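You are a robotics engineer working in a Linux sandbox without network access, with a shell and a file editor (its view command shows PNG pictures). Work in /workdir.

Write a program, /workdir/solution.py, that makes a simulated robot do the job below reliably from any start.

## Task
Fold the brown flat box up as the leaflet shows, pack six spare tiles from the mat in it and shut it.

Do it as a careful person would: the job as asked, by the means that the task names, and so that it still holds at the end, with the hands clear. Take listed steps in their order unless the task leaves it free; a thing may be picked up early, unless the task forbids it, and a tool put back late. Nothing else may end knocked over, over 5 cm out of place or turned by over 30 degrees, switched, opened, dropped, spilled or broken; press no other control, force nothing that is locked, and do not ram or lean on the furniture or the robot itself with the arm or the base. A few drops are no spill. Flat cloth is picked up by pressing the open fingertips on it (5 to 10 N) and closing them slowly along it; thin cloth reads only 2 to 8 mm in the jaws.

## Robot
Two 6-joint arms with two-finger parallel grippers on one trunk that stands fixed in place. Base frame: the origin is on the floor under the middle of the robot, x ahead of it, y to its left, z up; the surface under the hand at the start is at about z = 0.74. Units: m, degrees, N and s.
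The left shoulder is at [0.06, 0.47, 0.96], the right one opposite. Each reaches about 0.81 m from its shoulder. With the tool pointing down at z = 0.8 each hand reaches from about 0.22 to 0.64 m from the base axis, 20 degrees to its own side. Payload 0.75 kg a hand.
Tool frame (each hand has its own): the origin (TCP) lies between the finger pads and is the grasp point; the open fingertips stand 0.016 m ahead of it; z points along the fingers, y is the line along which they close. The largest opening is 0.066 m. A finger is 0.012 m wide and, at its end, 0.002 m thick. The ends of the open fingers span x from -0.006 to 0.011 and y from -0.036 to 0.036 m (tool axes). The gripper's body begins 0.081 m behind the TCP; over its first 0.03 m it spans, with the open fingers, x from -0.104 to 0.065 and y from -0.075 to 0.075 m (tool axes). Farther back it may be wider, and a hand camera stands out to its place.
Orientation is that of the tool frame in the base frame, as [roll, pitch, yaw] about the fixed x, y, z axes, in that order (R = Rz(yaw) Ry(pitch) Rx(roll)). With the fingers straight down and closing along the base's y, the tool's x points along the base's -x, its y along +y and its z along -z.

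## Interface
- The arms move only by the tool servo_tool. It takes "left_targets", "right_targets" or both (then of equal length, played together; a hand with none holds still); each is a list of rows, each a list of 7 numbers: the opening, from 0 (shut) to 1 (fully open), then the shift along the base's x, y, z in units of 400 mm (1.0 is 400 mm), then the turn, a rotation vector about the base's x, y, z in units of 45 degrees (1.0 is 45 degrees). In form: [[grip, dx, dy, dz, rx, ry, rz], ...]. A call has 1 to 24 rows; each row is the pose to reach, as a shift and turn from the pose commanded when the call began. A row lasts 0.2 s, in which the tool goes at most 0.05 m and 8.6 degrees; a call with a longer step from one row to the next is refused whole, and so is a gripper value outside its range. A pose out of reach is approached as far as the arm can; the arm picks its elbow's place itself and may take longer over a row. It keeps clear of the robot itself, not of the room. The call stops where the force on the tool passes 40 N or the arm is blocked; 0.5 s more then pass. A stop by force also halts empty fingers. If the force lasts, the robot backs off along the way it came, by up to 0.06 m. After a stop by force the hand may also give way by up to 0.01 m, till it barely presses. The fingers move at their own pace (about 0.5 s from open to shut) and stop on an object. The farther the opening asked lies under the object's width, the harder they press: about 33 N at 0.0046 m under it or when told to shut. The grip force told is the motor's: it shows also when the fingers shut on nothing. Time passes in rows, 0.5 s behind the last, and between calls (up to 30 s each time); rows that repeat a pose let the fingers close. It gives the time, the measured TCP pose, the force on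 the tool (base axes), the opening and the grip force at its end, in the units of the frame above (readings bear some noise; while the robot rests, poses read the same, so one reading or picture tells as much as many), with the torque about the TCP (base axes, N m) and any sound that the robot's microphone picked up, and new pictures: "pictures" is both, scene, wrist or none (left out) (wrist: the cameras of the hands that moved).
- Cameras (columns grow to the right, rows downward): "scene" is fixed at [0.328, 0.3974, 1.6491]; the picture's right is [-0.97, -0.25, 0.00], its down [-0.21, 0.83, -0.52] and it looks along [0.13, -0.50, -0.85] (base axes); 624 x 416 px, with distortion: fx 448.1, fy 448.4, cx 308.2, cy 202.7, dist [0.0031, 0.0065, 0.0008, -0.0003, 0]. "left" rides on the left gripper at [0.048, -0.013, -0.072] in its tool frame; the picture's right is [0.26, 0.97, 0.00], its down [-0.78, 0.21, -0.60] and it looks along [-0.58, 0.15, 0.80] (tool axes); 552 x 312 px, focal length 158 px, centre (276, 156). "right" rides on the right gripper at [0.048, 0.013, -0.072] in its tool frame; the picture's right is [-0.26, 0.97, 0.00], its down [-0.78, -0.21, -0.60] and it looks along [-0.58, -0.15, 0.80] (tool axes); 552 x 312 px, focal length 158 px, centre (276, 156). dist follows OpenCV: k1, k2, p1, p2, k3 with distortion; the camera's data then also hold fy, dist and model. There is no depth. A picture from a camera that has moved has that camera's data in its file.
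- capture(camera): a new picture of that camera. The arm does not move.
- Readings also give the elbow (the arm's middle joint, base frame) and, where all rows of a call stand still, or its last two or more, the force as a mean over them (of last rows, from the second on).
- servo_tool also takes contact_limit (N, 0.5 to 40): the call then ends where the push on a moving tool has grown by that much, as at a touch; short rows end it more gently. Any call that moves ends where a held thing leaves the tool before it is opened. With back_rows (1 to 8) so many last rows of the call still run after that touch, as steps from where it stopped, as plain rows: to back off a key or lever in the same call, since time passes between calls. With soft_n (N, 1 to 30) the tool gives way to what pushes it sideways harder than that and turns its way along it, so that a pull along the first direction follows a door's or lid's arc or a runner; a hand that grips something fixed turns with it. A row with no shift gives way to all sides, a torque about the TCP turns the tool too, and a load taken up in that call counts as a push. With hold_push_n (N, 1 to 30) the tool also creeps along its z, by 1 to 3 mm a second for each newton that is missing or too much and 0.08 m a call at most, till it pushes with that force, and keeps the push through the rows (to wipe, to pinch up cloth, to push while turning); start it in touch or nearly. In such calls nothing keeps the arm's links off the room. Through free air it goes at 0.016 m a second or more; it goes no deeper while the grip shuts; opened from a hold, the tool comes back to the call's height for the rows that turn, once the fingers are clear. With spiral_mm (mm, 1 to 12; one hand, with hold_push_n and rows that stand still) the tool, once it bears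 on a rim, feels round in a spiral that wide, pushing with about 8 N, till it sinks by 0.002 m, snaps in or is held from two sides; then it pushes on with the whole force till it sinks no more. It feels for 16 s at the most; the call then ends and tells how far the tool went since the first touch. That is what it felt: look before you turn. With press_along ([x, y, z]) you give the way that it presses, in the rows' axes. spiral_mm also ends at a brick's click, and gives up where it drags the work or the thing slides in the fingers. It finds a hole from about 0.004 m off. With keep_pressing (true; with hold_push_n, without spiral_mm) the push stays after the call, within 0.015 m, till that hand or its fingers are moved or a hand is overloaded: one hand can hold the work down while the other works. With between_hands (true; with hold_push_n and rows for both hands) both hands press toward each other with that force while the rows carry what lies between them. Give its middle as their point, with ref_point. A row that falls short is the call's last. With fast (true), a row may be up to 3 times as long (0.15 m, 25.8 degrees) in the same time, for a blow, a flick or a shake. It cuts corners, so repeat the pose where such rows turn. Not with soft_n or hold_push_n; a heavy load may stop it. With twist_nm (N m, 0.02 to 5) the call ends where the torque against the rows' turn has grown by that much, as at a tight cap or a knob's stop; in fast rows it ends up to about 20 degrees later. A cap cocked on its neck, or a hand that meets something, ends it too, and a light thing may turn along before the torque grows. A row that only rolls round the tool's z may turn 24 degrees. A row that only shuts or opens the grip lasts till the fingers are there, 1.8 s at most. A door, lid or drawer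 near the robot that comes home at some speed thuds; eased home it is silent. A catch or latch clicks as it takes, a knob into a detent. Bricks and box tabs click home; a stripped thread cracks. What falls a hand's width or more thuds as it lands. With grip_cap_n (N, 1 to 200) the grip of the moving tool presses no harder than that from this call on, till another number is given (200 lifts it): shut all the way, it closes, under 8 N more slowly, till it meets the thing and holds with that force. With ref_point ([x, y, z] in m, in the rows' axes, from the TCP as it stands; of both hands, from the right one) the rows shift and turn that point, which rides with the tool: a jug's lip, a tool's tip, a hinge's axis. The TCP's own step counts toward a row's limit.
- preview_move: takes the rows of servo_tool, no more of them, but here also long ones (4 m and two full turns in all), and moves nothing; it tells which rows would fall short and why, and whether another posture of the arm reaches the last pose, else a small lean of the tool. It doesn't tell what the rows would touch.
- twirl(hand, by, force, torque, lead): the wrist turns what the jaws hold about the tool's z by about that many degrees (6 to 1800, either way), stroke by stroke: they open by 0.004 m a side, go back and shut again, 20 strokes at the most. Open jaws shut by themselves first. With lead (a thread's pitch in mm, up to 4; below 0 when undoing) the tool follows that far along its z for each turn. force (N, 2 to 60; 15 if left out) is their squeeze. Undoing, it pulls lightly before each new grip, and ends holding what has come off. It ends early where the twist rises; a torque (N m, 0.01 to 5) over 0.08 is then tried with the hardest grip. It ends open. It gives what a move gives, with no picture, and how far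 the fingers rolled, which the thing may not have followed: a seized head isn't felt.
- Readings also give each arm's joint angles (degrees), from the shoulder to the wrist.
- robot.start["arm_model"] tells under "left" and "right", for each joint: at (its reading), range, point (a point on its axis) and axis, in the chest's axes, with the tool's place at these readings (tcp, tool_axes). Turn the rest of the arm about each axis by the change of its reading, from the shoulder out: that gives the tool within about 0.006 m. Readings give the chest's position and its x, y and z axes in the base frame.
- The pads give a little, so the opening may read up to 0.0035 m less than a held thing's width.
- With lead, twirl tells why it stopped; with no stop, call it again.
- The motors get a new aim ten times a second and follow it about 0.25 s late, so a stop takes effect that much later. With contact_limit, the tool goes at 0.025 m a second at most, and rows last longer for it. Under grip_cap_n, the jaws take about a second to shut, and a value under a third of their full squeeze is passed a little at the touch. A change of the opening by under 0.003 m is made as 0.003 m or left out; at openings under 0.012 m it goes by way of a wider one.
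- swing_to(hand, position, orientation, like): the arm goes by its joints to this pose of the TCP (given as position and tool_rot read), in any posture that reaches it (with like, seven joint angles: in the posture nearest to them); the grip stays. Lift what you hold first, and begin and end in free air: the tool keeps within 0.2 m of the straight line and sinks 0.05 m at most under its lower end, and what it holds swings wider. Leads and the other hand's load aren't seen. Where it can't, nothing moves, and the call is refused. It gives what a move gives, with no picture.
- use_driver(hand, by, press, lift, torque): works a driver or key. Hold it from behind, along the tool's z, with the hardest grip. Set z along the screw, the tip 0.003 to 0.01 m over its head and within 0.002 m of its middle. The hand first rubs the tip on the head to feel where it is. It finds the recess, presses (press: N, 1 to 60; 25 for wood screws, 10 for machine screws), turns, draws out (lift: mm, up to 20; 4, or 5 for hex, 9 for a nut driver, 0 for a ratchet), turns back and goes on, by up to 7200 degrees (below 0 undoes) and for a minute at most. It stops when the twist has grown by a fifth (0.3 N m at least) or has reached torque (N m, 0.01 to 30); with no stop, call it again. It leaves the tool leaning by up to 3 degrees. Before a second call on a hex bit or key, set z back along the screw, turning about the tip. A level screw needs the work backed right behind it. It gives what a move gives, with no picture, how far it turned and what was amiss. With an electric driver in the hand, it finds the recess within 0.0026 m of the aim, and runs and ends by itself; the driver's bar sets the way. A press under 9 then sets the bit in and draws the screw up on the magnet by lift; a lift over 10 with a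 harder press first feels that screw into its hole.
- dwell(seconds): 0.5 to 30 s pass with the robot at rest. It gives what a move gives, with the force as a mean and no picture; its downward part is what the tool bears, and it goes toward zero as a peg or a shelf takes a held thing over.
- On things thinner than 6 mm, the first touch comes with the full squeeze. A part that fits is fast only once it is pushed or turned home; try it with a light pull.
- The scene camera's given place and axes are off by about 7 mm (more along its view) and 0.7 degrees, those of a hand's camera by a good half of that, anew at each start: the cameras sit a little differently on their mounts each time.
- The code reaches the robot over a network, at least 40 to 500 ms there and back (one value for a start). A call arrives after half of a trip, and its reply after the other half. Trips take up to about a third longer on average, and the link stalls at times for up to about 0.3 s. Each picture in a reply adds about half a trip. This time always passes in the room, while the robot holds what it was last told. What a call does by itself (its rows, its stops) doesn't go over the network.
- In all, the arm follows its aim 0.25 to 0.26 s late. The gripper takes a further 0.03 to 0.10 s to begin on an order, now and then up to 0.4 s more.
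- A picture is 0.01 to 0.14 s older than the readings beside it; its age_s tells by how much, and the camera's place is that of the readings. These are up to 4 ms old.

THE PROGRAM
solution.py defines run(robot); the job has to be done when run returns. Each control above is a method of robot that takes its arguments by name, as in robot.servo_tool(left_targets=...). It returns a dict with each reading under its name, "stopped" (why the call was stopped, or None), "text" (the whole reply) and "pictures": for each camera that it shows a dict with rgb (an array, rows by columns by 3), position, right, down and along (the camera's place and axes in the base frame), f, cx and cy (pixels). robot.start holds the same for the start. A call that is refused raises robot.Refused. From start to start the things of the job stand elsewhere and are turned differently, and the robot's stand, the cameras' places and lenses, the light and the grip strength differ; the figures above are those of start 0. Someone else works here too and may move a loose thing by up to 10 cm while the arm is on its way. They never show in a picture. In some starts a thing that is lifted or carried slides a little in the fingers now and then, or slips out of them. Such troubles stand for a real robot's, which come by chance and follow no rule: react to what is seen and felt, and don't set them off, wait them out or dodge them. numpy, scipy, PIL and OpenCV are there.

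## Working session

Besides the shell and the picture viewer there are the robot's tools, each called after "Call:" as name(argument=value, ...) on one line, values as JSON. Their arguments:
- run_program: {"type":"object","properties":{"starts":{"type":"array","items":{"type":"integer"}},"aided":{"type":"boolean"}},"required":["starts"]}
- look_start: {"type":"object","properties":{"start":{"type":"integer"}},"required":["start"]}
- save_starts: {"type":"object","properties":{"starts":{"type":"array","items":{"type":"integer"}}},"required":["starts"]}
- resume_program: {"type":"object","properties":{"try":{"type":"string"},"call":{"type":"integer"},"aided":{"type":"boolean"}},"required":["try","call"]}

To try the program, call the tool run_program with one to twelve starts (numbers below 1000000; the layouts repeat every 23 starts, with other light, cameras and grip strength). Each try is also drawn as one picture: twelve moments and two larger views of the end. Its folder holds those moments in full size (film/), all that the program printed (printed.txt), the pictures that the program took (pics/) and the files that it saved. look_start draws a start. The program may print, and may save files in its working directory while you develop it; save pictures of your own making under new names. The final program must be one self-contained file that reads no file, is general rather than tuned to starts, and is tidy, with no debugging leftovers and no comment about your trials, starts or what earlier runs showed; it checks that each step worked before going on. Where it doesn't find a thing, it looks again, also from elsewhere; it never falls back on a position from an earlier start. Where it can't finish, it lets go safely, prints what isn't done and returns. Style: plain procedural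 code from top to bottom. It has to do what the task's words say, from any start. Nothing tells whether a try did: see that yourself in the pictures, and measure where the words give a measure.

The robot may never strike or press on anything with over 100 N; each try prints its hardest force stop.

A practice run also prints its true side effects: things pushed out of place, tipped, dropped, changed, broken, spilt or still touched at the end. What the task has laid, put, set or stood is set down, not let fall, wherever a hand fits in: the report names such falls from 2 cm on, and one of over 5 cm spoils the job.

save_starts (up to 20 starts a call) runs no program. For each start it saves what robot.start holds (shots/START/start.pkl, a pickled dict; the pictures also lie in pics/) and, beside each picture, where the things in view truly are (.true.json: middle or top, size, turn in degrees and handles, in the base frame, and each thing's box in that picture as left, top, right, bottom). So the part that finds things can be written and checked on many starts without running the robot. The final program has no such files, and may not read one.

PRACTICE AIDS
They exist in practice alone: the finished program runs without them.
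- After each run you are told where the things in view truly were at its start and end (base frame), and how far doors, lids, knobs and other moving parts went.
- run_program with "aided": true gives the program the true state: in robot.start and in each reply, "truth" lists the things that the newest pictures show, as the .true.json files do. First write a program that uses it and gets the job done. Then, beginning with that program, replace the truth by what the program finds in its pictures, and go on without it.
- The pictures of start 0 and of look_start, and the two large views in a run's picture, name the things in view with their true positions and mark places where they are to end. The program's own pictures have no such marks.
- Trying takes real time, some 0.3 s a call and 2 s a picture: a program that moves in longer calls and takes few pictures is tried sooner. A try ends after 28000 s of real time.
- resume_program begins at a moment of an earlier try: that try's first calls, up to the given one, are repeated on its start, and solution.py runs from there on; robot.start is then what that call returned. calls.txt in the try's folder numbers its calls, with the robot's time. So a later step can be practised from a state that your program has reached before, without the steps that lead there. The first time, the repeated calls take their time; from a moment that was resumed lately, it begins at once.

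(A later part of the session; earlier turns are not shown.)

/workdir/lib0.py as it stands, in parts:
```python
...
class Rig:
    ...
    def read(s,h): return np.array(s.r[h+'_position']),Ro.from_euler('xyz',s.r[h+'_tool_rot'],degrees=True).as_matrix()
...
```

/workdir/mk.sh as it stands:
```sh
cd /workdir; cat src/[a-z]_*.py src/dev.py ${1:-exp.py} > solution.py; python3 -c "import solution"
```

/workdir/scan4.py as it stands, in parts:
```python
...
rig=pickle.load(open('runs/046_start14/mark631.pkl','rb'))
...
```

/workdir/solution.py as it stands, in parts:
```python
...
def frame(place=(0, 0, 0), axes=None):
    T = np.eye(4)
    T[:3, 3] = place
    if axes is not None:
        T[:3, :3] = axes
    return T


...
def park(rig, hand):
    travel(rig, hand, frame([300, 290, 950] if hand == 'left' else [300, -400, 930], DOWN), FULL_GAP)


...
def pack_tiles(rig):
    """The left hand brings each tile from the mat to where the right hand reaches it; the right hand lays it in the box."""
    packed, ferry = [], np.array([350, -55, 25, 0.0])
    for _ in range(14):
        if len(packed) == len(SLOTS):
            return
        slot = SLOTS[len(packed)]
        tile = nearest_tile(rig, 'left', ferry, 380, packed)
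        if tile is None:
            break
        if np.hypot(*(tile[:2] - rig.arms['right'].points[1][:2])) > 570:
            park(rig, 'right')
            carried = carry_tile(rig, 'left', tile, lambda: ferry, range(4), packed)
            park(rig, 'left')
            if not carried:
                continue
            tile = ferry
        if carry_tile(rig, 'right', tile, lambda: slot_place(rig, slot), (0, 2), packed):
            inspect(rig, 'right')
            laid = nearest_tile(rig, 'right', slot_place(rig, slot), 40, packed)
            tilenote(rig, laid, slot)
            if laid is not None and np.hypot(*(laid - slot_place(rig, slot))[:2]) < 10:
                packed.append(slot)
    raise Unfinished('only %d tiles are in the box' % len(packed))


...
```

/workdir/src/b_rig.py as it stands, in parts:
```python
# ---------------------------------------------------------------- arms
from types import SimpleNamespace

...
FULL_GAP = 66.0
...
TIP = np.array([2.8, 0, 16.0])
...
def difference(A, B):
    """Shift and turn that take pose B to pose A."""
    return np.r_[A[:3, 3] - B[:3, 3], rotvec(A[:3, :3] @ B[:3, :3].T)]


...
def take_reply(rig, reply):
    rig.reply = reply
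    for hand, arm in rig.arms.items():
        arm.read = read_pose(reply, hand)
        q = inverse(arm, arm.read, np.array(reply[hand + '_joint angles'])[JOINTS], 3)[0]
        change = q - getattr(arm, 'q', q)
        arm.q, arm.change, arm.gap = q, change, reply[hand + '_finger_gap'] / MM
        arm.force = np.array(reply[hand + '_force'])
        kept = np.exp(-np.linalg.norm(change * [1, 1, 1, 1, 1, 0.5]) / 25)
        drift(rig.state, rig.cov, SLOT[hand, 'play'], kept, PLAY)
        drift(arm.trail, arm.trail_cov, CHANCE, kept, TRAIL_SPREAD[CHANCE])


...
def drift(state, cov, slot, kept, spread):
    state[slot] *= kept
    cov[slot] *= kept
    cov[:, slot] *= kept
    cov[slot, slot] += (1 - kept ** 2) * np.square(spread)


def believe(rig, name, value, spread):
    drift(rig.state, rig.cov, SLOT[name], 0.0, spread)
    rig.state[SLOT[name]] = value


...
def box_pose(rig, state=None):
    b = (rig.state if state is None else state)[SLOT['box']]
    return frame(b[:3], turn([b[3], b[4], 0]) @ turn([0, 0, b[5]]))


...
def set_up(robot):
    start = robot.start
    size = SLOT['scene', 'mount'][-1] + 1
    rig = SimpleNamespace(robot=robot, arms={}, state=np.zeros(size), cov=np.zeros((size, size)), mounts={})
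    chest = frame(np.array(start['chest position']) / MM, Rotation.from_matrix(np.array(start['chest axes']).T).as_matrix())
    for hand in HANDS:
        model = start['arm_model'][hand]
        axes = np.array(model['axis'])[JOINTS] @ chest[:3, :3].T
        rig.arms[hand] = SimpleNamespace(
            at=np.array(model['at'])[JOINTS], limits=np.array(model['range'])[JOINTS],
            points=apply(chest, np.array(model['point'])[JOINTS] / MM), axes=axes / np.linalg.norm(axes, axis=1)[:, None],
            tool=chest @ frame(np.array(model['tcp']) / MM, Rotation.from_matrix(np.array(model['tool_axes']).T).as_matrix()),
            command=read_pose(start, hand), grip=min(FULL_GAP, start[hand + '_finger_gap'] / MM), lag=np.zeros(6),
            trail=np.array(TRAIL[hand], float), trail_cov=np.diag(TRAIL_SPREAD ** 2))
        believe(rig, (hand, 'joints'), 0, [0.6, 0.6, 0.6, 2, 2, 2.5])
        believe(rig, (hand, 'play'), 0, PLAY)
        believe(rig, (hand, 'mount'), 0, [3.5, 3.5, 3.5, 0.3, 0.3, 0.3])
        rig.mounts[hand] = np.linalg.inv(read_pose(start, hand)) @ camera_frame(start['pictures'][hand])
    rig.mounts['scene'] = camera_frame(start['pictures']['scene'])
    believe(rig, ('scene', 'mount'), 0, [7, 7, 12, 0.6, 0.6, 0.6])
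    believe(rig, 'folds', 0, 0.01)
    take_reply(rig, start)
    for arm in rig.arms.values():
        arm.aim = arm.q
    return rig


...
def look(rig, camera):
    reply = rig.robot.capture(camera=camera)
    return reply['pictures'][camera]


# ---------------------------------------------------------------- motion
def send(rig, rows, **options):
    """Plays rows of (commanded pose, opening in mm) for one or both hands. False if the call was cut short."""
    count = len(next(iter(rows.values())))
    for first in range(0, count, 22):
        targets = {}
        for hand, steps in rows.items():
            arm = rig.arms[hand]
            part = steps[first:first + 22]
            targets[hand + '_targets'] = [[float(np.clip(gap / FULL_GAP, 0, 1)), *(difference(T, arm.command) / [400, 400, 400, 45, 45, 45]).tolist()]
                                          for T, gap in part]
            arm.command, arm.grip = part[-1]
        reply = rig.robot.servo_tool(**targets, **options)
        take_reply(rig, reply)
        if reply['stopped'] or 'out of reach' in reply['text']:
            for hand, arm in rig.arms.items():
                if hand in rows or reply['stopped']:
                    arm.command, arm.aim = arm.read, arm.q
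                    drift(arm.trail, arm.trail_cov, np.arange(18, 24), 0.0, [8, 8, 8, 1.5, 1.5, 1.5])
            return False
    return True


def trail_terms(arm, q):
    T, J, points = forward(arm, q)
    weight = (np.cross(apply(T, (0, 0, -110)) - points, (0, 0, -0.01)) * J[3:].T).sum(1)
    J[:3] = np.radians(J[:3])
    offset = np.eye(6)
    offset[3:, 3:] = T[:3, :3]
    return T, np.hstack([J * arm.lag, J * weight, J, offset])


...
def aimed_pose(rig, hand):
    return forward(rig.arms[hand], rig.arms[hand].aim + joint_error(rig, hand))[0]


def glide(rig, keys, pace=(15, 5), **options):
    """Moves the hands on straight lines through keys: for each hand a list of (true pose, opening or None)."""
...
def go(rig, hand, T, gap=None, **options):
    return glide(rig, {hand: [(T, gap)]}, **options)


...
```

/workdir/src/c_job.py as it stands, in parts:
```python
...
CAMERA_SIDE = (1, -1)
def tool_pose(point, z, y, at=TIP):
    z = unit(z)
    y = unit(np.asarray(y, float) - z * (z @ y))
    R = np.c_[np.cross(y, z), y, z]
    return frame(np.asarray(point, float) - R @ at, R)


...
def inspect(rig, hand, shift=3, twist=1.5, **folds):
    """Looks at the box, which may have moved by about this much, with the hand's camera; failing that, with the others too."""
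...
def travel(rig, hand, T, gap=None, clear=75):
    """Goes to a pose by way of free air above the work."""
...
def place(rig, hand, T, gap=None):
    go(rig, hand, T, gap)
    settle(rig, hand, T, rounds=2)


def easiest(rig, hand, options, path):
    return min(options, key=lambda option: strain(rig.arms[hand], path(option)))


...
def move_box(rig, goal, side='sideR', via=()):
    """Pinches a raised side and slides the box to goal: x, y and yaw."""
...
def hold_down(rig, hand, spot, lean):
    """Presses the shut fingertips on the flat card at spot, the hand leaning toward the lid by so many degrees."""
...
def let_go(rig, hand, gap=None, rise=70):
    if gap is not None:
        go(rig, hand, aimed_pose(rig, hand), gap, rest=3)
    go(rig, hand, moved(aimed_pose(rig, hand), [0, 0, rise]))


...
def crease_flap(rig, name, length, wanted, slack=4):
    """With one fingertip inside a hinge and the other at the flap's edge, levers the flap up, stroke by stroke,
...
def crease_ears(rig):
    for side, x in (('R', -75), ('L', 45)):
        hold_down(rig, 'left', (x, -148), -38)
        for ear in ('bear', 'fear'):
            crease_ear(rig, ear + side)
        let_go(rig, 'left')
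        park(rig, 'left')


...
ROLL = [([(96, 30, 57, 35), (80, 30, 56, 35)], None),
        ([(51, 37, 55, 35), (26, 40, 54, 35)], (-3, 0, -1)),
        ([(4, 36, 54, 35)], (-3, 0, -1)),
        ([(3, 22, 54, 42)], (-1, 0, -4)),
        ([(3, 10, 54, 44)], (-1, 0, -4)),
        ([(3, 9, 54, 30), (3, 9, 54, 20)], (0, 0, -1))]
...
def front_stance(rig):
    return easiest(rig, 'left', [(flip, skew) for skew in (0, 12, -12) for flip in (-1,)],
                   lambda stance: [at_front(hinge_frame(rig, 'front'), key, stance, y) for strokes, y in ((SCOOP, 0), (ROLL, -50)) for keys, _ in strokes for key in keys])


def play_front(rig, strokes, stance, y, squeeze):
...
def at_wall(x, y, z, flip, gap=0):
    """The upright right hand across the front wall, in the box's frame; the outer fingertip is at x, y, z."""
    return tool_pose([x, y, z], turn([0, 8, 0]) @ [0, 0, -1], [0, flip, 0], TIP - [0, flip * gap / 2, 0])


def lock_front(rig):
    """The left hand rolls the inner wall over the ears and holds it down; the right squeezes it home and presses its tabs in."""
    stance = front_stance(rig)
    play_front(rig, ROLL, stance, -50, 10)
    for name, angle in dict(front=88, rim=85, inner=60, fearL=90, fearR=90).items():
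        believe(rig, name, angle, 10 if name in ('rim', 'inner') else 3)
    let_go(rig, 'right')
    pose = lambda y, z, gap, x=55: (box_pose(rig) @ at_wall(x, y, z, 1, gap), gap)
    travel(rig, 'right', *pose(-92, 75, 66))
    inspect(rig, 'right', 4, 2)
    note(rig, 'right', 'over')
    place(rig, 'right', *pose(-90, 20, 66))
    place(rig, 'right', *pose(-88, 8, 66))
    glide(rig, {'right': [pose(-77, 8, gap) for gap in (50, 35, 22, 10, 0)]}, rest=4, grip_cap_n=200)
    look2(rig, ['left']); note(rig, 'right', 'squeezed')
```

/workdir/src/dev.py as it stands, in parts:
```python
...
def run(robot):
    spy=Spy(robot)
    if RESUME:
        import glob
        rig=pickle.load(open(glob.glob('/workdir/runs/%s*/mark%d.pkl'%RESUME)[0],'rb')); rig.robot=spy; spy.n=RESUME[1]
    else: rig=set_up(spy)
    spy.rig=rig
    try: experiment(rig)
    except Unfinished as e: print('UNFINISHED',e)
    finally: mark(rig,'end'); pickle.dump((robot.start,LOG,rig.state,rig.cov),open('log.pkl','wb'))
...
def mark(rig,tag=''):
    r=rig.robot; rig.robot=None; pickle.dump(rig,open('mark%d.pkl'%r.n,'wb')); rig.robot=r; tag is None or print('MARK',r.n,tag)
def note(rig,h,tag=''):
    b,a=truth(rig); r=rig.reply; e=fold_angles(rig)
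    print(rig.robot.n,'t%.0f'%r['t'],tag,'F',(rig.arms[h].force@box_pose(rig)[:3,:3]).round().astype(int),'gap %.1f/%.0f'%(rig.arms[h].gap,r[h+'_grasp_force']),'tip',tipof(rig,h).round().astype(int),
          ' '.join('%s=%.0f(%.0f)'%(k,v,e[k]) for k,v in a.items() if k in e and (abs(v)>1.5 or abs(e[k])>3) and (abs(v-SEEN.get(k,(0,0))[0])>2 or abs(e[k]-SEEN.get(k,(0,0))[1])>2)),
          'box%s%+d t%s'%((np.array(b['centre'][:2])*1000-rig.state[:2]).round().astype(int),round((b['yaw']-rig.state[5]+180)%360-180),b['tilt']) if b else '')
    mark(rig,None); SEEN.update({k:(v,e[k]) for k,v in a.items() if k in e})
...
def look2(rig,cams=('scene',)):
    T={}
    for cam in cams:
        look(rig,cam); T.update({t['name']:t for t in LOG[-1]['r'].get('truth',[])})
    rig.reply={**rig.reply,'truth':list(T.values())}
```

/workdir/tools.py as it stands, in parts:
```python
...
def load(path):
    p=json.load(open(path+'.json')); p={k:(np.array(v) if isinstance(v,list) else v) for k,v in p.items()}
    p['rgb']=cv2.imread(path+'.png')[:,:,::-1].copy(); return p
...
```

Call:
resume_program(try="055_start12", call=313, aided=true)

```text
start 12: the program ran to its end; ended at 681 s after 58 calls; force stops 0; side effects: tile box is still touched; tile box front is still touched; tile box inner is still touched; picture: runs/056_start12/film.png
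truly, at the start (base frame, m): brown flat box middle [0.406, -0.203, 0.741], turned -130.0 degrees; spare tile middle [0.325, 0.159, 0.757], turned -80.0 degrees; brown flat box inside top [0.408, -0.204, 0.743], turned -130.0 degrees; spare tile middle [0.494, 0.175, 0.757], turned -87.0 degrees; spare tile middle [0.333, 0.075, 0.757], turned -90.0 degrees; spare tile middle [0.418, 0.083, 0.757], turned -77.0 degrees; spare tile middle [0.41, 0.167, 0.757], turned -82.0 degrees; spare tile middle [0.502, 0.092, 0.757], turned -89.0 degrees; brown flat box front wall middle [0.333, -0.141, 0.741], turned to -0.0 degrees (shut 90.0, open 0.0); mat middle [0.414, 0.125, 0.744], turned -84.0 degrees; brown flat box wall top middle [0.314, -0.125, 0.741], turned to -0.0 degrees (shut 90.0, open 0.0); brown flat box inner wall middle [0.295, -0.11, 0.741], turned to 0.0 degrees (shut 90.0, open 0.0); brown flat box right front ear middle [0.252, -0.234, 0.741], turned to -0.0 degrees (shut 90.0, open 0.0); brown flat box left front ear middle [0.41, -0.046, 0.741], turned to -0.0 degrees (shut 90.0, open 0.0); brown flat box right side middle [0.327, -0.297, 0.741], turned to 0.0 degrees (shut 90.0, open 0.0); brown flat box left side middle [0.485, -0.109, 0.741], turned to 0.0 degrees (shut 90.0, open 0.0)
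truly, at the end (base frame, m): brown flat box middle [0.383, -0.201, 0.742], turned -156.0 degrees; spare tile middle [0.325, 0.159, 0.757], turned -80.0 degrees; brown flat box inside top [0.384, -0.203, 0.743], turned -156.0 degrees; spare tile middle [0.494, 0.175, 0.757], turned -87.0 degrees; spare tile middle [0.333, 0.075, 0.757], turned -90.0 degrees; spare tile middle [0.502, 0.092, 0.757], turned -89.0 degrees; brown flat box wall top middle [0.352, -0.131, 0.785], turned to 85.4 degrees (shut 90.0, open 0.0); brown flat box front wall middle [0.352, -0.131, 0.763], turned to 81.7 degrees (shut 90.0, open 0.0); brown flat box inner wall middle [0.361, -0.152, 0.778], turned to 32.8 degrees (shut 90.0, open 0.0); brown flat box right side middle [0.291, -0.242, 0.763], turned to 91.3 degrees (shut 90.0, open 0.0); brown flat box left side middle [0.475, -0.16, 0.763], turned to 91.2 degrees (shut 90.0, open 0.0); brown flat box right back ear middle [0.343, -0.299, 0.763], turned to 83.8 degrees (shut 90.0, open 0.0); brown flat box left back ear middle [0.483, -0.237, 0.763], turned to 82.8 degrees (shut 90.0, open 0.0); brown flat box back wall middle [0.422, -0.289, 0.742], turned to -0.3 degrees (shut 90.0, open 0.0); mat middle [0.414, 0.125, 0.744], turned -84.0 degrees; brown flat box right lid wing middle [0.356, -0.42, 0.742], turned to 0.0 degrees (shut 90.0, open 0.0)
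truly, parts that move: brown flat box front wall turns from 90 (shut) to 0 (open) degrees: -0 at the start, -1.1 to 93.1 on the way, 81.7 at the end; brown flat box wall top turns from 90 (shut) to 0 (open) degrees: -0 at the start, -0 to 90.1 on the way, 85.4 at the end; brown flat box inner wall turns from 90 (shut) to 0 (open) degrees: 0 at the start, -8.1 to 32.8 on the way, 32.8 at the end; brown flat box right front ear turns from 90 (shut) to 0 (open) degrees: -0 at the start, -0 to 100.5 on the way, 89.3 at the end; brown flat box left front ear turns from 90 (shut) to 0 (open) degrees: -0 at the start, -0 to 109.3 on the way, 89.2 at the end; brown flat box right side turns from 90 (shut) to 0 (open) degrees: 0 at the start, 0 to 91.3 on the way, 91.3 at the end; brown flat box left side turns from 90 (shut) to 0 (open) degrees: 0 at the start, 0 to 91.2 on the way, 91.2 at the end; brown flat box left back ear turns from 90 (shut) to 0 (open) degrees: 83.2 at the start, 82.8 to 83.2 on the way, 82.8 at the end
83) fearL=82(83) box[3 0]-2 t0
322 t610 front F [ 1  5 -4] gap 19.2/0 tip [   1 -128   24] rim=45(36) front=5(0) fearR=84(88) box[3 0]-2 t0
     lower tip [61.9  0.7 16.6] (np.float64(56.13127555043441), np.float64(17.798373876248846), np.float64(54.0), 0)
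325 t614 front F [ -1 -11  -8] gap 3.3/16 tip [  0 -94  74] inner=-8(9) rim=3(36) front=67(0) back=4(0) box[5 0]-2 t4
     lower tip [21.1  0.2 71.9] (np.float64(33.22088659616405), np.float64(56.060524796854), np.float64(62.0), 0)
329 t621 front F [-1 -6  0] gap 66.0/0 tip [ -2 -82  32] rim=27(36) inner=2(9) front=33(0) box[5 0]-2 t0
     lower tip [34.1 -2.3 10.8] (34, 7, 53, 66)
332 t625 front F [  0 -13  -1] gap 66.0/0 tip [ -2 -46  66] front=92(0) fearL=98(83) fearR=100(88) box[5 0]-2 t0
     lower tip [-2.7 -1.9 43.5] (7, 33, 53, 66)
335 t630 front F [ 1  7 -2] gap 66.0/0 tip [   0 -108   58] front=48(0) fearR=84(88) fearL=82(83) box[5 0]-2 t0
     lower tip [61.5 -0.1 37.7] (66, 28, 56, 66)
   FIX 340 inner 1 10
   FIX 340 rim 26 38
   FIX 340 front 48 68
340 t635 seen F [ 0 -3  2] gap 66.0/0 tip [   2 -134   70] rim=26(26) front=48(48) sideL=78(83) box[4 0]-1 t0
MARK 340 front
346 t642 front F [ 0 -5  2] gap 35.4/0 tip [ -50 -145   35] front=45(48) box[4 0]-1 t0
     lower tip [ 85.4 -49.6  24. ] (80, 30, 56, 35)
349 t647 front F [ 1 -8  1] gap 35.1/0 tip [-52 -87  47] fearL=88(83) rim=29(26) front=85(48) box[4 0]-1 t0
     lower tip [ 27.4 -51.7  35. ] (26, 40, 54, 35)
352 t650 front F [  0 -11   3] gap 35.1/0 tip [-52 -63  48] fearL=104(83) rim=48(26) inner=7(1) front=93(48) box[4 0]-1 t0
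     lower tip [  3.5 -51.5  36.4] (4, 36, 54, 35)
355 t652 front F [ -1 -17  13] gap 42.0/0 tip [-52 -60  40] fearL=108(83) rim=60(26) inner=15(1) sideL=81(83) box[4 0]-1 t0
     lower tip [  3.4 -51.5  26.2] (3, 22, 54, 42)
358 t655 front F [ -1 -13  15] gap 45.0/0 tip [-51 -57  36] rim=62(26) inner=22(1) box[4 0]-1 t0
     lower tip [  1.3 -51.4  20.9] (3, 10, 54, 44)
361 t658 front F [-1  8  7] gap 36.3/6 tip [-51 -67  29] fearL=89(83) rim=90(26) front=81(48) sideL=91(83) sideR=91(83) box[4 0]-1 t0
     lower tip [  7.3 -50.8  16.3] (3, 9, 54, 20)
   FIX 366 rim 90 75
   FIX 366 inner 22 38
   FIX 366 sideR 91 83
   FIX 366 sideL 91 83
366 t673 over F [-4 -2 -1] gap 66.0/0 tip [ 62 -56  73] fearL=89(90) rim=90(90) front=81(85) inner=22(22) fearR=89(89) sideR=91(91) sideL=91(91) box[ 2 -1]-1 t0
371 t680 squeezed F [ 6 11  0] gap 42.3/28 tip [ 56 -66   3] rim=86(90) inner=33(22) box[-5  3]-5 t0
MARK 371 end
```

```bash
cd /workdir && cat > exp.py <<'E'
RESUME=('056',366)
def experiment(rig):
    pose = lambda y, z, gap, x=55: (box_pose(rig) @ at_wall(x, y, z, 1, gap), gap)
    place(rig, 'right', *pose(-88, 55, 38))
    for z in (35,22,12,6):
        go(rig,'right',*pose(-87,z,38),pace=(6,4),push={'right':([0,0,-5],TIP)},rest=1,grip_cap_n=200)
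        look2(rig,['left','right']); note(rig,'right','down'); note(rig,'left','  L')
    for gap in (28,18,0):
        go(rig,'right',*pose(-77,6,gap),pace=(6,4),rest=3)
        look2(rig,['left','right']); note(rig,'right','squeeze'); note(rig,'left','  L')
    look(rig,'scene')
E
sh mk.sh
```

```text
(no output)
```

Call:
resume_program(try="056_start12", call=366, aided=true)

```text
start 12: the program ran to its end; ended at 697 s after 24 calls; force stops 0; side effects: tile box front is still touched; tile box inner is still touched; picture: runs/057_start12/film.png
truly, at the start (base frame, m): brown flat box middle [0.406, -0.203, 0.741], turned -130.0 degrees; spare tile middle [0.325, 0.159, 0.757], turned -80.0 degrees; brown flat box inside top [0.408, -0.204, 0.743], turned -130.0 degrees; spare tile middle [0.494, 0.175, 0.757], turned -87.0 degrees; spare tile middle [0.333, 0.075, 0.757], turned -90.0 degrees; spare tile middle [0.418, 0.083, 0.757], turned -77.0 degrees; spare tile middle [0.41, 0.167, 0.757], turned -82.0 degrees; spare tile middle [0.502, 0.092, 0.757], turned -89.0 degrees; brown flat box front wall middle [0.333, -0.141, 0.741], turned to -0.0 degrees (shut 90.0, open 0.0); mat middle [0.414, 0.125, 0.744], turned -84.0 degrees; brown flat box wall top middle [0.314, -0.125, 0.741], turned to -0.0 degrees (shut 90.0, open 0.0); brown flat box inner wall middle [0.295, -0.11, 0.741], turned to 0.0 degrees (shut 90.0, open 0.0); brown flat box right front ear middle [0.252, -0.234, 0.741], turned to -0.0 degrees (shut 90.0, open 0.0); brown flat box left front ear middle [0.41, -0.046, 0.741], turned to -0.0 degrees (shut 90.0, open 0.0); brown flat box right side middle [0.327, -0.297, 0.741], turned to 0.0 degrees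 (shut 90.0, open 0.0); brown flat box left side middle [0.485, -0.109, 0.741], turned to 0.0 degrees (shut 90.0, open 0.0)
truly, at the end (base frame, m): brown flat box middle [0.391, -0.199, 0.744], turned -153.0 degrees; spare tile middle [0.325, 0.159, 0.757], turned -80.0 degrees; brown flat box inside top [0.391, -0.201, 0.745], turned -153.0 degrees; spare tile middle [0.333, 0.075, 0.757], turned -90.0 degrees; spare tile middle [0.502, 0.092, 0.757], turned -89.0 degrees; brown flat box wall top middle [0.359, -0.135, 0.788], turned to 70.8 degrees (shut 90.0, open 0.0); brown flat box inner wall middle [0.36, -0.138, 0.768], turned to 109.3 degrees (shut 90.0, open 0.0); brown flat box front wall middle [0.357, -0.133, 0.765], turned to 90.0 degrees (shut 90.0, open 0.0); brown flat box right side middle [0.301, -0.245, 0.767], turned to 90.0 degrees (shut 90.0, open 0.0); brown flat box left side middle [0.481, -0.153, 0.763], turned to 89.9 degrees (shut 90.0, open 0.0); brown flat box right back ear middle [0.355, -0.299, 0.767], turned to 83.8 degrees (shut 90.0, open 0.0); brown flat box left back ear middle [0.493, -0.229, 0.764], turned to 82.8 degrees (shut 90.0, open 0.0); brown flat box back wall middle [0.434, -0.284, 0.744], turned to -0.1 degrees (shut 90.0, open 0.0); mat middle [0.414, 0.125, 0.744], turned -84.0 degrees; brown flat box right lid wing middle [0.376, -0.419, 0.746], turned to 0.0 degrees (shut 90.0, open 0.0); brown flat box lid middle [0.475, -0.365, 0.744], turned to -0.2 degrees (shut 90.0, open 0.0)
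truly, parts that move: brown flat box front wall turns from 90 (shut) to 0 (open) degrees: -0 at the start, -0 to 93.1 on the way, 90 at the end; brown flat box wall top turns from 90 (shut) to 0 (open) degrees: -0 at the start, -0 to 90.1 on the way, 70.8 at the end; brown flat box inner wall turns from 90 (shut) to 0 (open) degrees: 0 at the start, -8.1 to 109.4 on the way, 109.3 at the end; brown flat box right front ear turns from 90 (shut) to 0 (open) degrees: -0 at the start, -0 to 100.5 on the way, 89.6 at the end; brown flat box left front ear turns from 90 (shut) to 0 (open) degrees: -0 at the start, -0 to 109.3 on the way, 89.6 at the end; brown flat box right side turns from 90 (shut) to 0 (open) degrees: 0 at the start, 0 to 91.3 on the way, 90 at the end; brown flat box left side turns from 90 (shut) to 0 (open) degrees: 0 at the start, 0 to 91.2 on the way, 89.9 at the end; brown flat box back wall turns from 90 (shut) to 0 (open) degrees: 0.1 at the start, -0.1 to 4.5 on the way, -0.1 at the end
371 t678 down F [ 0 -1  5] gap 38.4/1 tip [ 58 -65  32] fearR=89(89) fearL=89(90) rim=80(90) front=84(85) inner=48(22) sideR=91(91) sideL=91(91) bearR=84(84) box[2 0]+0 t0
371 t678   L F [1 1 8] gap 24.3/10 tip [-47 -69  30]  box[2 0]+0 t0
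374 t681 down F [-2  0  3] gap 38.4/0 tip [ 58 -65  17] front=86(85) inner=64(22) box[1 1]-1 t0
374 t681   L F [-1  1  7] gap 20.7/5 tip [-47 -70  28]  box[1 1]-1 t0
377 t684 down F [-1  0  2] gap 38.4/1 tip [ 59 -64   7] rim=86(90) inner=61(22) box[0 2]-1 t0
377 t684   L F [0 2 7] gap 20.7/4 tip [-47 -70  26]  box[0 2]-1 t0
380 t686 down F [ 2  1 10] gap 38.4/1 tip [ 59 -64   3]  box[0 2]-1 t0
380 t686   L F [-1  2  7] gap 20.7/4 tip [-47 -71  26]  box[0 2]-1 t0
  call 381 stopped in row 4 (right hand): the held thing left the tool; the commanded pose is now the measured one
383 t689 squeeze F [-1  0  1] gap 28.5/2 tip [ 58 -63   4] rim=90(90) inner=65(22) box[3 3]+0 t0
383 t689   L F [ 0 -1  1] gap 20.4/3 tip [-48 -71  25]  box[3 3]+0 t0
  call 384 stopped in row 5 (right hand): the held thing left the tool; the commanded pose is now the measured one
386 t692 squeeze F [-2 -1  0] gap 17.1/4 tip [ 53 -71   9] rim=76(90) inner=93(22) bearL=83(82) box[4 4]-1 t1
386 t692   L F [0 0 1] gap 20.1/3 tip [-52 -71  26]  box[4 4]-1 t1
389 t696 squeeze F [3 4 1] gap 8.4/23 tip [ 53 -76  10] rim=71(90) inner=109(22) box[3 5]-2 t1
389 t696   L F [-1 -2  1] gap 20.4/3 tip [-52 -70  26]  box[3 5]-2 t1
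MARK 390 end
```

```bash
cd /workdir && python3 - <<'E'
import pickle
st,L,_,_=pickle.load(open('/workdir/runs/043_start14/log.pkl','rb'))
for e in L:
    r=e['r']
    if 'heard' in r['text']: print(e['n'],[k for k in r if not k.startswith(('left','right'))]); print(r['text'])
st,L,_,_=pickle.load(open('/workdir/runs/057_start12/log.pkl','rb'))
for e in L:
    if e['r'].get('stopped'): print(e['r']['stopped'])
E
cat runs/052*/printed.txt | cut -c1-200 | tail -40; ls runs/052*; cat runs/052*/solution.py 2>/dev/null | sed -n '/^def experiment/,$p'
```

```text
327 ['stopped', 'text', 't', 'chest position', 'chest axes', 'heard', 'truth', 'pictures']
t: 638.1
left_position: [0.295, -0.0905, 0.7864]
left_tool_rot: [179.7, -24.4, -101.7]
left_force: [1.4, 1.9, 6.9]
left_mean force: [1.58, 0.98, 7.19]
left_ft_torque: [0.15, 0.06, -0.04]
left_finger_gap: 0.0
left_grasp_force: 17.6
left_joint angles: [62.2, 51.7, 0.0, 64.2, 21.4, 47.1, 128.1]
left_elbow: [0.1871, 0.229, 1.099]
right_position: [0.3213, -0.251, 0.763]
right_tool_rot: [-179.2, 0.0, -9.1]
right_force: [-0.7, -0.6, 1.0]
right_mean force: [-0.28, -0.3, 0.42]
right_ft_torque: [0.06, -0.01, 0.02]
right_finger_gap: 0.0021
right_grasp_force: 24.1
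right_joint angles: [39.6, 23.1, 0.0, 123.2, 1.0, 33.0, -132.2]
right_elbow: [0.1929, -0.36, 1.2119]
left joints allow a turn about the tool's z of: [300.0, -40.0]
chest position: [0.0002, 0.0, 0.9601]
chest axes: [[1.0, 0.0, 0.0], [0.0, 1.0, 0.0], [0.0, 0.0, 1.0]]
heard: click, click
stopped in row 4 (right hand): the held thing left the tool; the commanded pose is now the measured one
stopped in row 5 (right hand): the held thing left the tool; the commanded pose is now the measured one
789 t1566 left off F [-1  0  3] gap 0.0/11 tip [  0   4 107] lid=47(-1) tuck=84(85) wingL=88(90) sideL=89(92) wingR=88(88) rim=92(90) back=91(90) inner=87(89) box[-9  2]+0 t0
[np.float64(1.158504055399006), np.float64(0.46582621138165897)]
794 t1574 ready F [-1  1  2] gap 0.0/12 tip [ -2 -14  78] lid=69(-1) front=89(90) box[-10   4]+0 t0
796 t1577 tuck in F [-2 -6  2] gap 0.0/19 tip [  1 -58  61] tuck=129(85) box[-10   3]+0 t0
798 t1580 e8 F [-1  3  5] gap 0.0/11 tip [ -2 -17  62] tuck=118(85) lid=79(-1) box[-8  3]+0 t0
800 t1582 left back F [-2  1  3] gap 0.0/11 tip [ -1 -19  61] tuck=96(85) box[-9  3]+0 t0
802 t1585 press2 F [0 1 4] gap 0.0/11 tip [  2 -20  45] lid=91(-1) tuck=90(85) box[-12   2]+0 t0
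804 t1587 press6 F [-1  1  9] gap 0.0/12 tip [  2 -20  42]  box[-12   2]+0 t0
806 t1589 press12 F [-4  1 16] gap 0.0/11 tip [  2 -20  42]  box[-12   2]+0 t0
808 t1591 up4 F [ 1  1 -3] gap 0.0/12 tip [  2 -21  52] lid=90(-1) back=87(90) box[-13   2]+0 t0
810 t1594 up10 F [ 0  0 -2] gap 0.0/12 tip [ -1 -18  63] lid=83(-1) box[-13   2]+0 t0
812 t1597 up25 F [ 1 -1 -3] gap 0.0/12 tip [ -1 -10  86] lid=70(-1) tuck=84(85) back=84(90) box[-13   2]+0 t0
814 t1601 up45 F [ 0 -1 -3] gap 0.0/11 tip [ -1  10 112] lid=61(-1) back=75(90) box[-14   3]+0 t0
MARK 814 end
calls.txt
film
film.png
log.pkl
mark789.pkl
mark794.pkl
mark796.pkl
mark798.pkl
mark800.pkl
mark802.pkl
mark804.pkl
mark806.pkl
mark808.pkl
mark810.pkl
mark812.pkl
mark814.pkl
pics
printed.txt
solution.py
def experiment(rig):
    h='right'; arm=rig.arms[h]
    pol=lambda r,a,c=(0,0): (c[0]+r*np.cos(np.radians(a)),c[1]+r*np.sin(np.radians(a)))
    def P(xz,axis,st=(1,0,0),gap=0): return hinge_frame(rig,'back')@across(*xz,axis,st[0],-gap,y=st[2],skew=st[1])
    R=lambda e,r=95: P(pol(r,178-e,(0,43.2)),62)
    believe(rig,'back',90,1)
    go(rig,h,R(40),0,pace=(8,4))
    T=true_pose(rig,'left'); go(rig,'left',T,40,rest=3)
    go(rig,'left',T@frame([0,0,-60])); look2(rig,('left','right')); note(rig,h,'left off')
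    Lp=lambda y,z,f: box_pose(rig)@tool_pose([0,y,z],turn([50,0,0])@[0,0,-1],[f,0,0])
    print([strain(rig.arms['left'],[Lp(-110,70,f),Lp(-57,60,f)]) for f in (1,-1)])
    swing(rig,'left',Lp(-125,95,-1),0)
    go(rig,h,R(19),0,pace=(8,4)); 
    place(rig,'left',Lp(-100,64,-1),0); look2(rig,('left','right')); note(rig,h,'ready')
    go(rig,'left',Lp(-57,63,-1),pace=(6,4)); look2(rig,('left',)); note(rig,'left','tuck in')
    glide(rig,{h:[(R(13),0),(R(8),0)],'left':[(Lp(-58,59,-1),0),(Lp(-66,57,-1),0)]},pace=(4,4)); look2(rig,('left',)); note(rig,h,'e8')
    go(rig,'left',Lp(-120,75,-1)); look2(rig,('left',)); note(rig,h,'left back')
    for f in (2,6,12):
        go(rig,h,R(0),push={h:([0,0,-f],TIP)},pace=(4,4),rest=2); look2(rig,('left',)); note(rig,h,'press%d'%f)
    for e in (4,10,25,45):
        go(rig,h,R(e),pace=(4,4),rest=2); look2(rig,('left',)); note(rig,h,'up%d'%e)
```

```bash
cd /workdir
python3 - <<'E'
s=open('src/b_rig.py').read()
a=s.index('def send('); b=s.index('def trail_terms')
s=s[:a]+'''def send(rig, rows, **options):
    """Plays rows of (commanded pose, opening in mm) for one or both hands. False if the call was cut short."""
    count, first = len(next(iter(rows.values()))), 0
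    while first < count:
        targets = {}
        for hand, steps in rows.items():
            arm, part = rig.arms[hand], steps[first:first + 22]
            targets[hand + '_targets'] = [[float(np.clip(gap / FULL_GAP, 0, 1)), *(difference(T, arm.command) / [400, 400, 400, 45, 45, 45]).tolist()]
                                          for T, gap in part]
            arm.command, arm.grip = part[-1]
        reply = rig.robot.servo_tool(**targets, **options)
        take_reply(rig, reply)
        if reply['stopped'] and 'left the tool' in reply['stopped'] and not rig.carrying:
            rows = {hand: rows.get(hand, [(arm.command, arm.grip)] * count) for hand, arm in rig.arms.items()}
            first += max(1, int(re.search(r'row (\\d+)', reply['stopped']).group(1)) - 1) if first < count - 1 else 0
            for arm in rig.arms.values():
                arm.command = arm.read
        elif reply['stopped'] or 'out of reach' in reply['text']:
            for hand, arm in rig.arms.items():
                if hand in rows or reply['stopped']:
                    arm.command, arm.aim = arm.read, arm.q
                    drift(arm.trail, arm.trail_cov, np.arange(18, 24), 0.0, [8, 8, 8, 1.5, 1.5, 1.5])
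            return False
        else:
            first += 22
    return True


'''+s[b:]
s=s.replace("from types import SimpleNamespace","import re\nfrom types import SimpleNamespace")
s=s.replace("mounts={})","mounts={}, carrying=False, clicks=0)")
s=s.replace("    rig.reply = reply\n","    rig.reply = reply\n    rig.clicks += str(reply.get('heard')).count('click')\n")
open('src/b_rig.py','w').write(s)
s=open('src/dev.py').read()
s=s.replace("rig.robot=spy; spy.n=RESUME[1]","rig.robot=spy; spy.n=RESUME[1]; rig.__dict__.setdefault('carrying',False); rig.__dict__.setdefault('clicks',0)")
open('src/dev.py','w').write(s)
s=open('src/c_job.py').read()
a=s.index('def lock_front(')
s=s[:a]+'''def roll_front(rig):
    """The left hand rolls the inner wall over the ears and holds it; the right presses it down and squeezes it to the front wall."""
    play_front(rig, ROLL, front_stance(rig), -50, 10)
    for name, (angle, spread) in dict(front=(83, 3), rim=(88, 5), inner=(24, 8), fearL=(89, 1), fearR=(89, 1), sideL=(90, 1), sideR=(90, 1)).items():
        believe(rig, name, angle, spread)
    let_go(rig, 'right')
    pose = lambda y, z, gap: (box_pose(rig) @ at_wall(55, y, z, 1, gap), gap)
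    travel(rig, 'right', *pose(-92, 75, 66))
    inspect(rig, 'right', 4, 2)
    place(rig, 'right', *pose(-88, 55, 38))
    go(rig, 'right', *pose(-87, 8, 38), pace=(6, 4), push={'right': ([0, 0, -4], TIP)}, rest=1, grip_cap_n=200)
    glide(rig, {'right': [pose(-78, 7, gap) for gap in (33, 28, 23, 18, 12, 6, 0)]}, rest=3)
    return finish_roll(rig)


def finish_roll(rig):
    rolled = rig.arms['right'].gap < 14
    go(rig, 'left', aimed_pose(rig, 'left'), 50, rest=2)
    go(rig, 'left', aimed_pose(rig, 'left') @ frame([0, 0, -70]))
    park(rig, 'left')
    let_go(rig, 'right', 36)
    return rolled


def seat_tabs(rig):
    """Presses on the rim till the inner wall's tabs click into their slots."""
    for name, angle in dict(front=90, rim=78, inner=102, fearL=90, fearR=90, sideL=90, sideR=90).items():
        believe(rig, name, angle, 5 if name in ('rim', 'inner') else 0.01)
    pose = lambda z, flip: box_pose(rig) @ tool_pose([0, -69.5, z], [0, 0, -1], [flip, 0, 0])
    flip = easiest(rig, 'right', CAMERA_SIDE, lambda f: [pose(50, f)])
    for force in (10, 16, 22):
        travel(rig, 'right', pose(85, flip), FULL_GAP)
        inspect(rig, 'right', 4, 2)
        note(rig, 'right', 'above rim')
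        place(rig, 'right', pose(54, flip))
        go(rig, 'right', pose(46, flip), push={'right': ([0, 0, -force], TIP)}, rest=3)
        note(rig, 'right', 'pressed')
        go(rig, 'right', pose(85, flip))
        if rig.clicks >= 2:
            for name in ('front', 'rim', 'inner'):
                believe(rig, name, 90, 0.01)
            return True
    return False
'''
s=s.replace("""        hold_down(rig, 'left', (x, -148), -38)""","""        park(rig, 'right')
        hold_down(rig, 'left', (x, -148), -38)""")
open('src/c_job.py','w').write(s)
E
cat > exp.py <<'E'
RESUME=('057',390)
def experiment(rig):
    print(finish_roll(rig), seat_tabs(rig), rig.clicks); mark(rig,'locked')
    move_box(rig,(380,-200,213))
    crease_flap(rig,'wingR',33.1,88,3)
    crease_flap(rig,'wingL',33.1,45,8)
    crease_flap(rig,'tuck',34.2,45,8); mark(rig,'flaps')
    move_box(rig,(368,-195,216))
    pack_tiles(rig); mark(rig,'tiles')
E
sh mk.sh; sed -n '/^def experiment/,$p' runs/051*/solution.py;  sed -n '/^def experiment/,$p' runs/047*/solution.py; cat scan4.py
```

```text
def experiment(rig):
    move_box(rig,(370,-195,216))
    h='right'; arm=rig.arms[h]
    G=tool_pose([-101.5,-25,26],turn([40,0,0])@[0,0,-1],[-1,0,0])
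    pol=lambda r,a,c=(0,0): (c[0]+r*np.cos(np.radians(a)),c[1]+r*np.sin(np.radians(a)))
    def P(xz,axis,st,gap=0): return hinge_frame(rig,'back')@across(*xz,axis,st[0],-gap,y=st[2],skew=st[1])
    st=(1,0,0)
    travel(rig,h,P((181,70),90,st),60); inspect(rig,h); note(rig,h,'seen')
    travel(rig,'left',moved(box_pose(rig)@G,[0,0,55]),50); inspect(rig,'left')
    place(rig,'left',box_pose(rig)@G)
    glide(rig,{'left':[(box_pose(rig)@G,g) for g in (35,20,0)]},rest=2,grip_cap_n=30)
    go(rig,'left',true_pose(rig,'left'),push={'left':([0,0,-9],TIP)},rest=1); note(rig,'left','held')
    inspect(rig,h)
    place(rig,h,P(pol(182,5),90,st))
    glide(rig,{h:[(P(pol(182,5),90,st),g) for g in (35,20,0)]},rest=2,grip_cap_n=12); note(rig,h,'pinch')
    glide(rig,{h:[(P(pol(182,a+5),90+.82*a,st),0) for a in (15,30,45,60)]},pace=(8,4)); look2(rig,('left','right')); note(rig,h,'lift')
    glide(rig,{h:[(P(pol(182,a+5),90+.82*a,st),g) for a,g in ((45,0),(30,0),(17,0),(17,25),(17,50))]},pace=(8,4),rest=2); note(rig,h,'open')
    go(rig,h,P(pol(188,38),100,st),pace=(10,4))
    believe(rig,'back',17,5); inspect(rig,h,3,1,lid=4,tuck=4); note(rig,h,'rest')
    b=angle_of(rig,'back')
    glide(rig,{h:[(P(pol(225,b+15),70,st),0),(P(pol(215,b-7),55,st),0),(P(pol(176,b-7),55,st),0)]},pace=(10,4)); look2(rig,('right',)); note(rig,h,'under')
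    for r,a in ((170,25),(160,45),(155,65),(155,88)):
        go(rig,h,P(pol(r,a),55,st),0,pace=(8,4)); look2(rig,('left','right')); note(rig,h,'back%d'%a)
    for a in (15,30,45):
        go(rig,h,P(pol(105,88+a,(0,43.2)),55+a/2.5,st),0,pace=(8,4)); look2(rig,('left','right')); note(rig,h,'lid%d'%a)
def experiment(rig):
    crease_flap(rig,'wingR',33,88)
    crease_flap(rig,'wingL',33,88)
    move_box(rig,(385,-215,205))
    park(rig,'left')
    pack_tiles(rig)
from solution import *
import sys
rig=pickle.load(open('runs/046_start14/mark631.pkl','rb'))
def H(B,name):
    parent, at, axis, _ = PANELS[name]; out = np.array([-axis[1], axis[0], 0.0])
    return B @ frame([*at, 1.5], np.c_[out, np.cross([0, 0, 1], out), [0, 0, 1]])
R,L=rig.arms['right'],rig.arms['left']
def best(arm,opts,path):
    v=[(strain(arm,path(o)),i) for i,o in enumerate(opts)]; m=min(v); return '%.2f%s'%(min(m[0],9.99),str(opts[m[1]]).replace(' ',''))
for spot in eval(sys.argv[1]):
    B=flat_pose(spot); o=[]
    for n in ('sideR','sideL','rim','wingR','wingL','tuck'):
        o.append(n+' '+best(R,[(f,s) for s in (0,20,-20) for f in (1,-1)],lambda s:lever_path(H(B,n),s)))
    for n in ('bearR','fearR','bearL','fearL'):
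        o.append(n+' '+best(R,[1,-1],lambda f:[B@at_ear(n,r,25,f) for r in np.linspace(0,163,5)]))
    for x in (-75,60):
        o.append('hold%d '%x+best(L,[(1,0,0),(-1,0,0),(0,1,0),(0,-1,0)],lambda c:[B@tool_pose([x,-148,3],turn([38,0,0])@[0,0,-1],c)]))
    st=[(f,s) for s in (0,12,-12,24,-24) for f in (-1,1)]
    o.append('scoop '+best(L,st,lambda s:[at_front(H(B,'front'),k,s,0) for ks,_ in SCOOP for k in ks]))
    o.append('roll '+best(L,st,lambda s:[at_front(H(B,'front'),k,s,-50) for ks,_ in ROLL for k in ks]))
    o.append('sq '+best(R,[1,-1],lambda f:[B@at_wall(55,y,z,f,g) for y,z,g in ((-92,75,66),(-88,8,66))]))
    print(spot,' '.join(o))
```

```bash
cd /workdir && python3 scan4.py "[(380,-200,213),(368,-195,216),(388,-205,210),(412,-210,207)]" | cut -c1-330
```

```text
(380, -200, 213) sideR 0.25(-1,20) sideL 0.70(1,20) rim 0.33(-1,-20) wingR 0.27(-1,-20) wingL 0.52(-1,-20) tuck 0.33(1,20) bearR 0.19-1 fearR 1.361 bearL 0.251 fearL 0.30-1 hold-75 0.23(0,-1,0) hold60 2.69(-1,0,0) scoop 0.44(-1,0) roll 0.46(-1,0) sq 0.14-1
(368, -195, 216) sideR 0.25(-1,20) sideL 0.73(1,20) rim 0.33(-1,-20) wingR 0.26(-1,-20) wingL 0.50(-1,-20) tuck 0.33(1,20) bearR 0.19-1 fearR 2.231 bearL 0.241 fearL 0.28-1 hold-75 0.22(1,0,0) hold60 3.51(-1,0,0) scoop 0.44(-1,-12) roll 0.38(1,-12) sq 0.15-1
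(388, -205, 210) sideR 0.26(-1,20) sideL 0.66(1,20) rim 0.33(-1,-20) wingR 0.27(-1,-20) wingL 0.54(-1,-20) tuck 0.33(1,20) bearR 0.19-1 fearR 0.711 bearL 0.251 fearL 0.32-1 hold-75 0.25(0,1,0) hold60 1.74(0,-1,0) scoop 0.48(-1,0) roll 0.56(-1,0) sq 0.14-1
(412, -210, 207) sideR 0.28(-1,20) sideL 0.63(1,20) rim 0.32(-1,0) wingR 0.29(-1,-20) wingL 0.54(-1,-20) tuck 0.31(1,0) bearR 0.19-1 fearR 0.191 bearL 0.281 fearL 0.40-1 hold-75 0.29(1,0,0) hold60 0.28(0,-1,0) scoop 0.73(-1,0) roll 1.17(1,0) sq 0.14-1
```

```bash
cd /workdir && cat > exp.py <<'E'
RESUME=('057',390)
def experiment(rig):
    print(finish_roll(rig), seat_tabs(rig), rig.clicks); mark(rig,'locked')
    move_box(rig,(368,-195,216))
    crease_flap(rig,'wingR',33.1,88,3)
    crease_flap(rig,'wingL',33.1,45,8)
    crease_flap(rig,'tuck',34.2,45,8); mark(rig,'flaps')
    move_box(rig,(368,-195,216))
    pack_tiles(rig); mark(rig,'tiles')
E
sh mk.sh
```

```text
(no output)
```

Call:
resume_program(try="057_start12", call=390, aided=true)

```text
start 12: the program ran to its end; ended at 1106 s after 219 calls; force stops 1, the hardest at 40 N; side effects: none; picture: runs/058_start12/film.png
truly, at the start (base frame, m): brown flat box middle [0.406, -0.203, 0.741], turned -130.0 degrees; spare tile middle [0.325, 0.159, 0.757], turned -80.0 degrees; brown flat box inside top [0.408, -0.204, 0.743], turned -130.0 degrees; spare tile middle [0.494, 0.175, 0.757], turned -87.0 degrees; spare tile middle [0.333, 0.075, 0.757], turned -90.0 degrees; spare tile middle [0.418, 0.083, 0.757], turned -77.0 degrees; spare tile middle [0.41, 0.167, 0.757], turned -82.0 degrees; spare tile middle [0.502, 0.092, 0.757], turned -89.0 degrees; brown flat box front wall middle [0.333, -0.141, 0.741], turned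 to -0.0 degrees (shut 90.0, open 0.0); mat middle [0.414, 0.125, 0.744], turned -84.0 degrees; brown flat box wall top middle [0.314, -0.125, 0.741], turned to -0.0 degrees (shut 90.0, open 0.0); brown flat box inner wall middle [0.295, -0.11, 0.741], turned to 0.0 degrees (shut 90.0, open 0.0); brown flat box right front ear middle [0.252, -0.234, 0.741], turned to -0.0 degrees (shut 90.0, open 0.0); brown flat box left front ear middle [0.41, -0.046, 0.741], turned to -0.0 degrees (shut 90.0, open 0.0); brown flat box right side middle [0.327, -0.297, 0.741], turned to 0.0 degrees (shut 90.0, open 0.0); brown flat box left side middle [0.485, -0.109, 0.741], turned to 0.0 degrees (shut 90.0, open 0.0)
truly, at the end (base frame, m): brown flat box middle [0.348, -0.169, 0.742], turned -143.0 degrees; brown flat box inside top [0.349, -0.17, 0.743], turned -143.0 degrees; spare tile middle [0.494, 0.175, 0.757], turned -87.0 degrees; spare tile middle [0.333, 0.075, 0.757], turned -90.0 degrees; brown flat box lid flap middle [0.511, -0.387, 0.742], turned to 0.6 degrees (shut 90.0, open 0.0); brown flat box lid middle [0.46, -0.318, 0.741], turned to 0.0 degrees (shut 90.0, open 0.0); brown flat box right lid wing middle [0.383, -0.379, 0.758], turned to 85.4 degrees (shut 90.0, open 0.0); brown flat box left lid wing middle [0.548, -0.255, 0.753], turned to 44.2 degrees (shut 90.0, open 0.0); brown flat box back wall middle [0.406, -0.245, 0.742], turned to -0.0 degrees (shut 90.0, open 0.0); brown flat box left back ear middle [0.455, -0.181, 0.763], turned to 82.5 degrees (shut 90.0, open 0.0); brown flat box right back ear middle [0.33, -0.274, 0.763], turned to 83.6 degrees (shut 90.0, open 0.0); mat middle [0.414, 0.125, 0.744], turned -84.0 degrees; brown flat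 box left side middle [0.43, -0.108, 0.763], turned to 89.1 degrees (shut 90.0, open 0.0); brown flat box right side middle [0.267, -0.23, 0.763], turned to 89.4 degrees (shut 90.0, open 0.0); brown flat box inner wall middle [0.308, -0.115, 0.764], turned to 90.2 degrees (shut 90.0, open 0.0); brown flat box wall top middle [0.306, -0.112, 0.785], turned to 88.8 degrees (shut 90.0, open 0.0)
truly, parts that move: brown flat box front wall turns from 90 (shut) to 0 (open) degrees: -0 at the start, -0 to 90 on the way, 89.3 at the end; brown flat box wall top turns from 90 (shut) to 0 (open) degrees: -0 at the start, -0 to 90.1 on the way, 88.8 at the end; brown flat box inner wall turns from 90 (shut) to 0 (open) degrees: 0 at the start, 0 to 109.4 on the way, 90.2 at the end; brown flat box right front ear turns from 90 (shut) to 0 (open) degrees: -0 at the start, -0 to -0 on the way, -0 at the end; brown flat box left front ear turns from 90 (shut) to 0 (open) degrees: -0 at the start, -0 to -0 on the way, -0 at the end; brown flat box right side turns from 90 (shut) to 0 (open) degrees: 0 at the start, 0 to 91.3 on the way, 89.4 at the end; brown flat box left side turns from 90 (shut) to 0 (open) degrees: 0 at the start, 0 to 91.2 on the way, 89.1 at the end; brown flat box right back ear turns from 90 (shut) to 0 (open) degrees: 83.9 at the start, 83.6 to 83.9 on the way, 83.6 at the end
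24 lean F [-1  1 22] gap 30.6/0 tip [-94 185   9] wingL=72(35) box[-9 -4]+0 t0
511 t926 lean F [ 9 -2 21] gap 27.9/1 tip [-93 185  11] wingL=84(35) box[-9 -4]+0 t0
512 t928 lean F [ 5 -2 23] gap 32.4/0 tip [-93 185  16] wingL=81(35) box[-9 -4]+0 t0
516 t935 rest F [ 1  0 -2] gap 66.0/0 tip [-121  187   53] wingL=44(45) box[-7 -2]+0 t0
529 t958 shut F [-3  1 18] gap 44.1/9 tip [  1 267   1]  box[-3 -1]+0 t0
530 t960 clamped F [-4  5 15] gap 40.5/10 tip [  1 268   1]  box[-4  0]+0 t0
531 t963 tipped F [-7  8 17] gap 34.5/0 tip [  1 264   9]  box[-4  0]+0 t0
535 t968 rest F [ 0 -1 -2] gap 66.0/0 tip [  1 283  54]  box[-3  0]+0 t0
540 t980 shut F [-4  2 17] gap 43.5/9 tip [  2 268   1]  box[-3  0]+0 t0
541 t981 clamped F [-6  7 19] gap 40.5/13 tip [  2 269   1]  box[-3  0]+0 t0
542 t984 tipped F [-6  7 16] gap 34.8/0 tip [  1 265   9]  box[-3  1]+0 t0
546 t989 rest F [ 0  0 -3] gap 66.0/0 tip [  1 280  53]  box[-2 -1]+0 t0
554 t1004 shut F [-1  1 16] gap 45.6/9 tip [  2 267   1]  box[-2 -1]+0 t0
555 t1006 clamped F [-3  2 19] gap 42.3/14 tip [  2 268   1]  box[-2  0]+0 t0
556 t1008 tipped F [-8  6 17] gap 36.6/0 tip [  1 265   9]  box[-2  0]+0 t0
560 t1013 rest F [ 1 -1 -2] gap 66.0/0 tip [  2 281  53]  box[-2  0]-1 t0
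565 t1025 shut F [-6  3 19] gap 44.7/9 tip [  2 268   1]  box[-2 -1]-1 t0
566 t1027 clamped F [-5  5 15] gap 41.4/13 tip [  2 268   1]  box[-3  0]-1 t0
567 t1030 tipped F [-5  6 18] gap 35.7/0 tip [  1 265   9]  box[-3  0]-1 t0
571 t1035 rest F [ 1 -1 -2] gap 65.7/0 tip [  0 281  53]  box[-3  0]-1 t0
579 t1050 shut F [-3  3 18] gap 45.0/8 tip [  1 268   1]  box[-1 -1]-1 t0
580 t1052 clamped F [-5  7 17] gap 41.7/13 tip [  1 269   2]  box[-1 -1]-1 t0
581 t1055 tipped F [-7  7 16] gap 36.0/0 tip [  0 265   9]  box[-1 -1]-1 t0
585 t1060 rest F [ 0  0 -2] gap 66.0/0 tip [  1 283  53]  box[-2  0]-1 t0
590 t1071 shut F [-2  1 20] gap 46.5/5 tip [  2 266   1]  box[-1  0]-1 t0
591 t1073 clamped F [-4  3 15] gap 43.2/13 tip [  3 267   1]  box[-2  1]-1 t0
592 t1076 tipped F [-5  5 20] gap 37.8/0 tip [  2 264   9]  box[-2  1]-1 t0
596 t1081 rest F [ 1  0 -2] gap 66.0/0 tip [  3 280  53]  box[-2 -1]+0 t0
603 t1095 shut F [-6  4 18] gap 45.0/9 tip [  1 269   1]  box[-1 -2]+0 t0
604 t1097 clamped F [-6  6 17] gap 41.4/10 tip [  2 269   1]  box[-2 -1]+0 t0
605 t1100 tipped F [-7  6 16] gap 34.5/0 tip [  2 264   9]  box[-2  0]-1 t0
609 t1105 rest F [ 1  0 -3] gap 66.0/0 tip [  2 282  54]  box[-2 -1]+0 t0
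UNFINISHED the tuck would not take a crease
MARK 609 end
```

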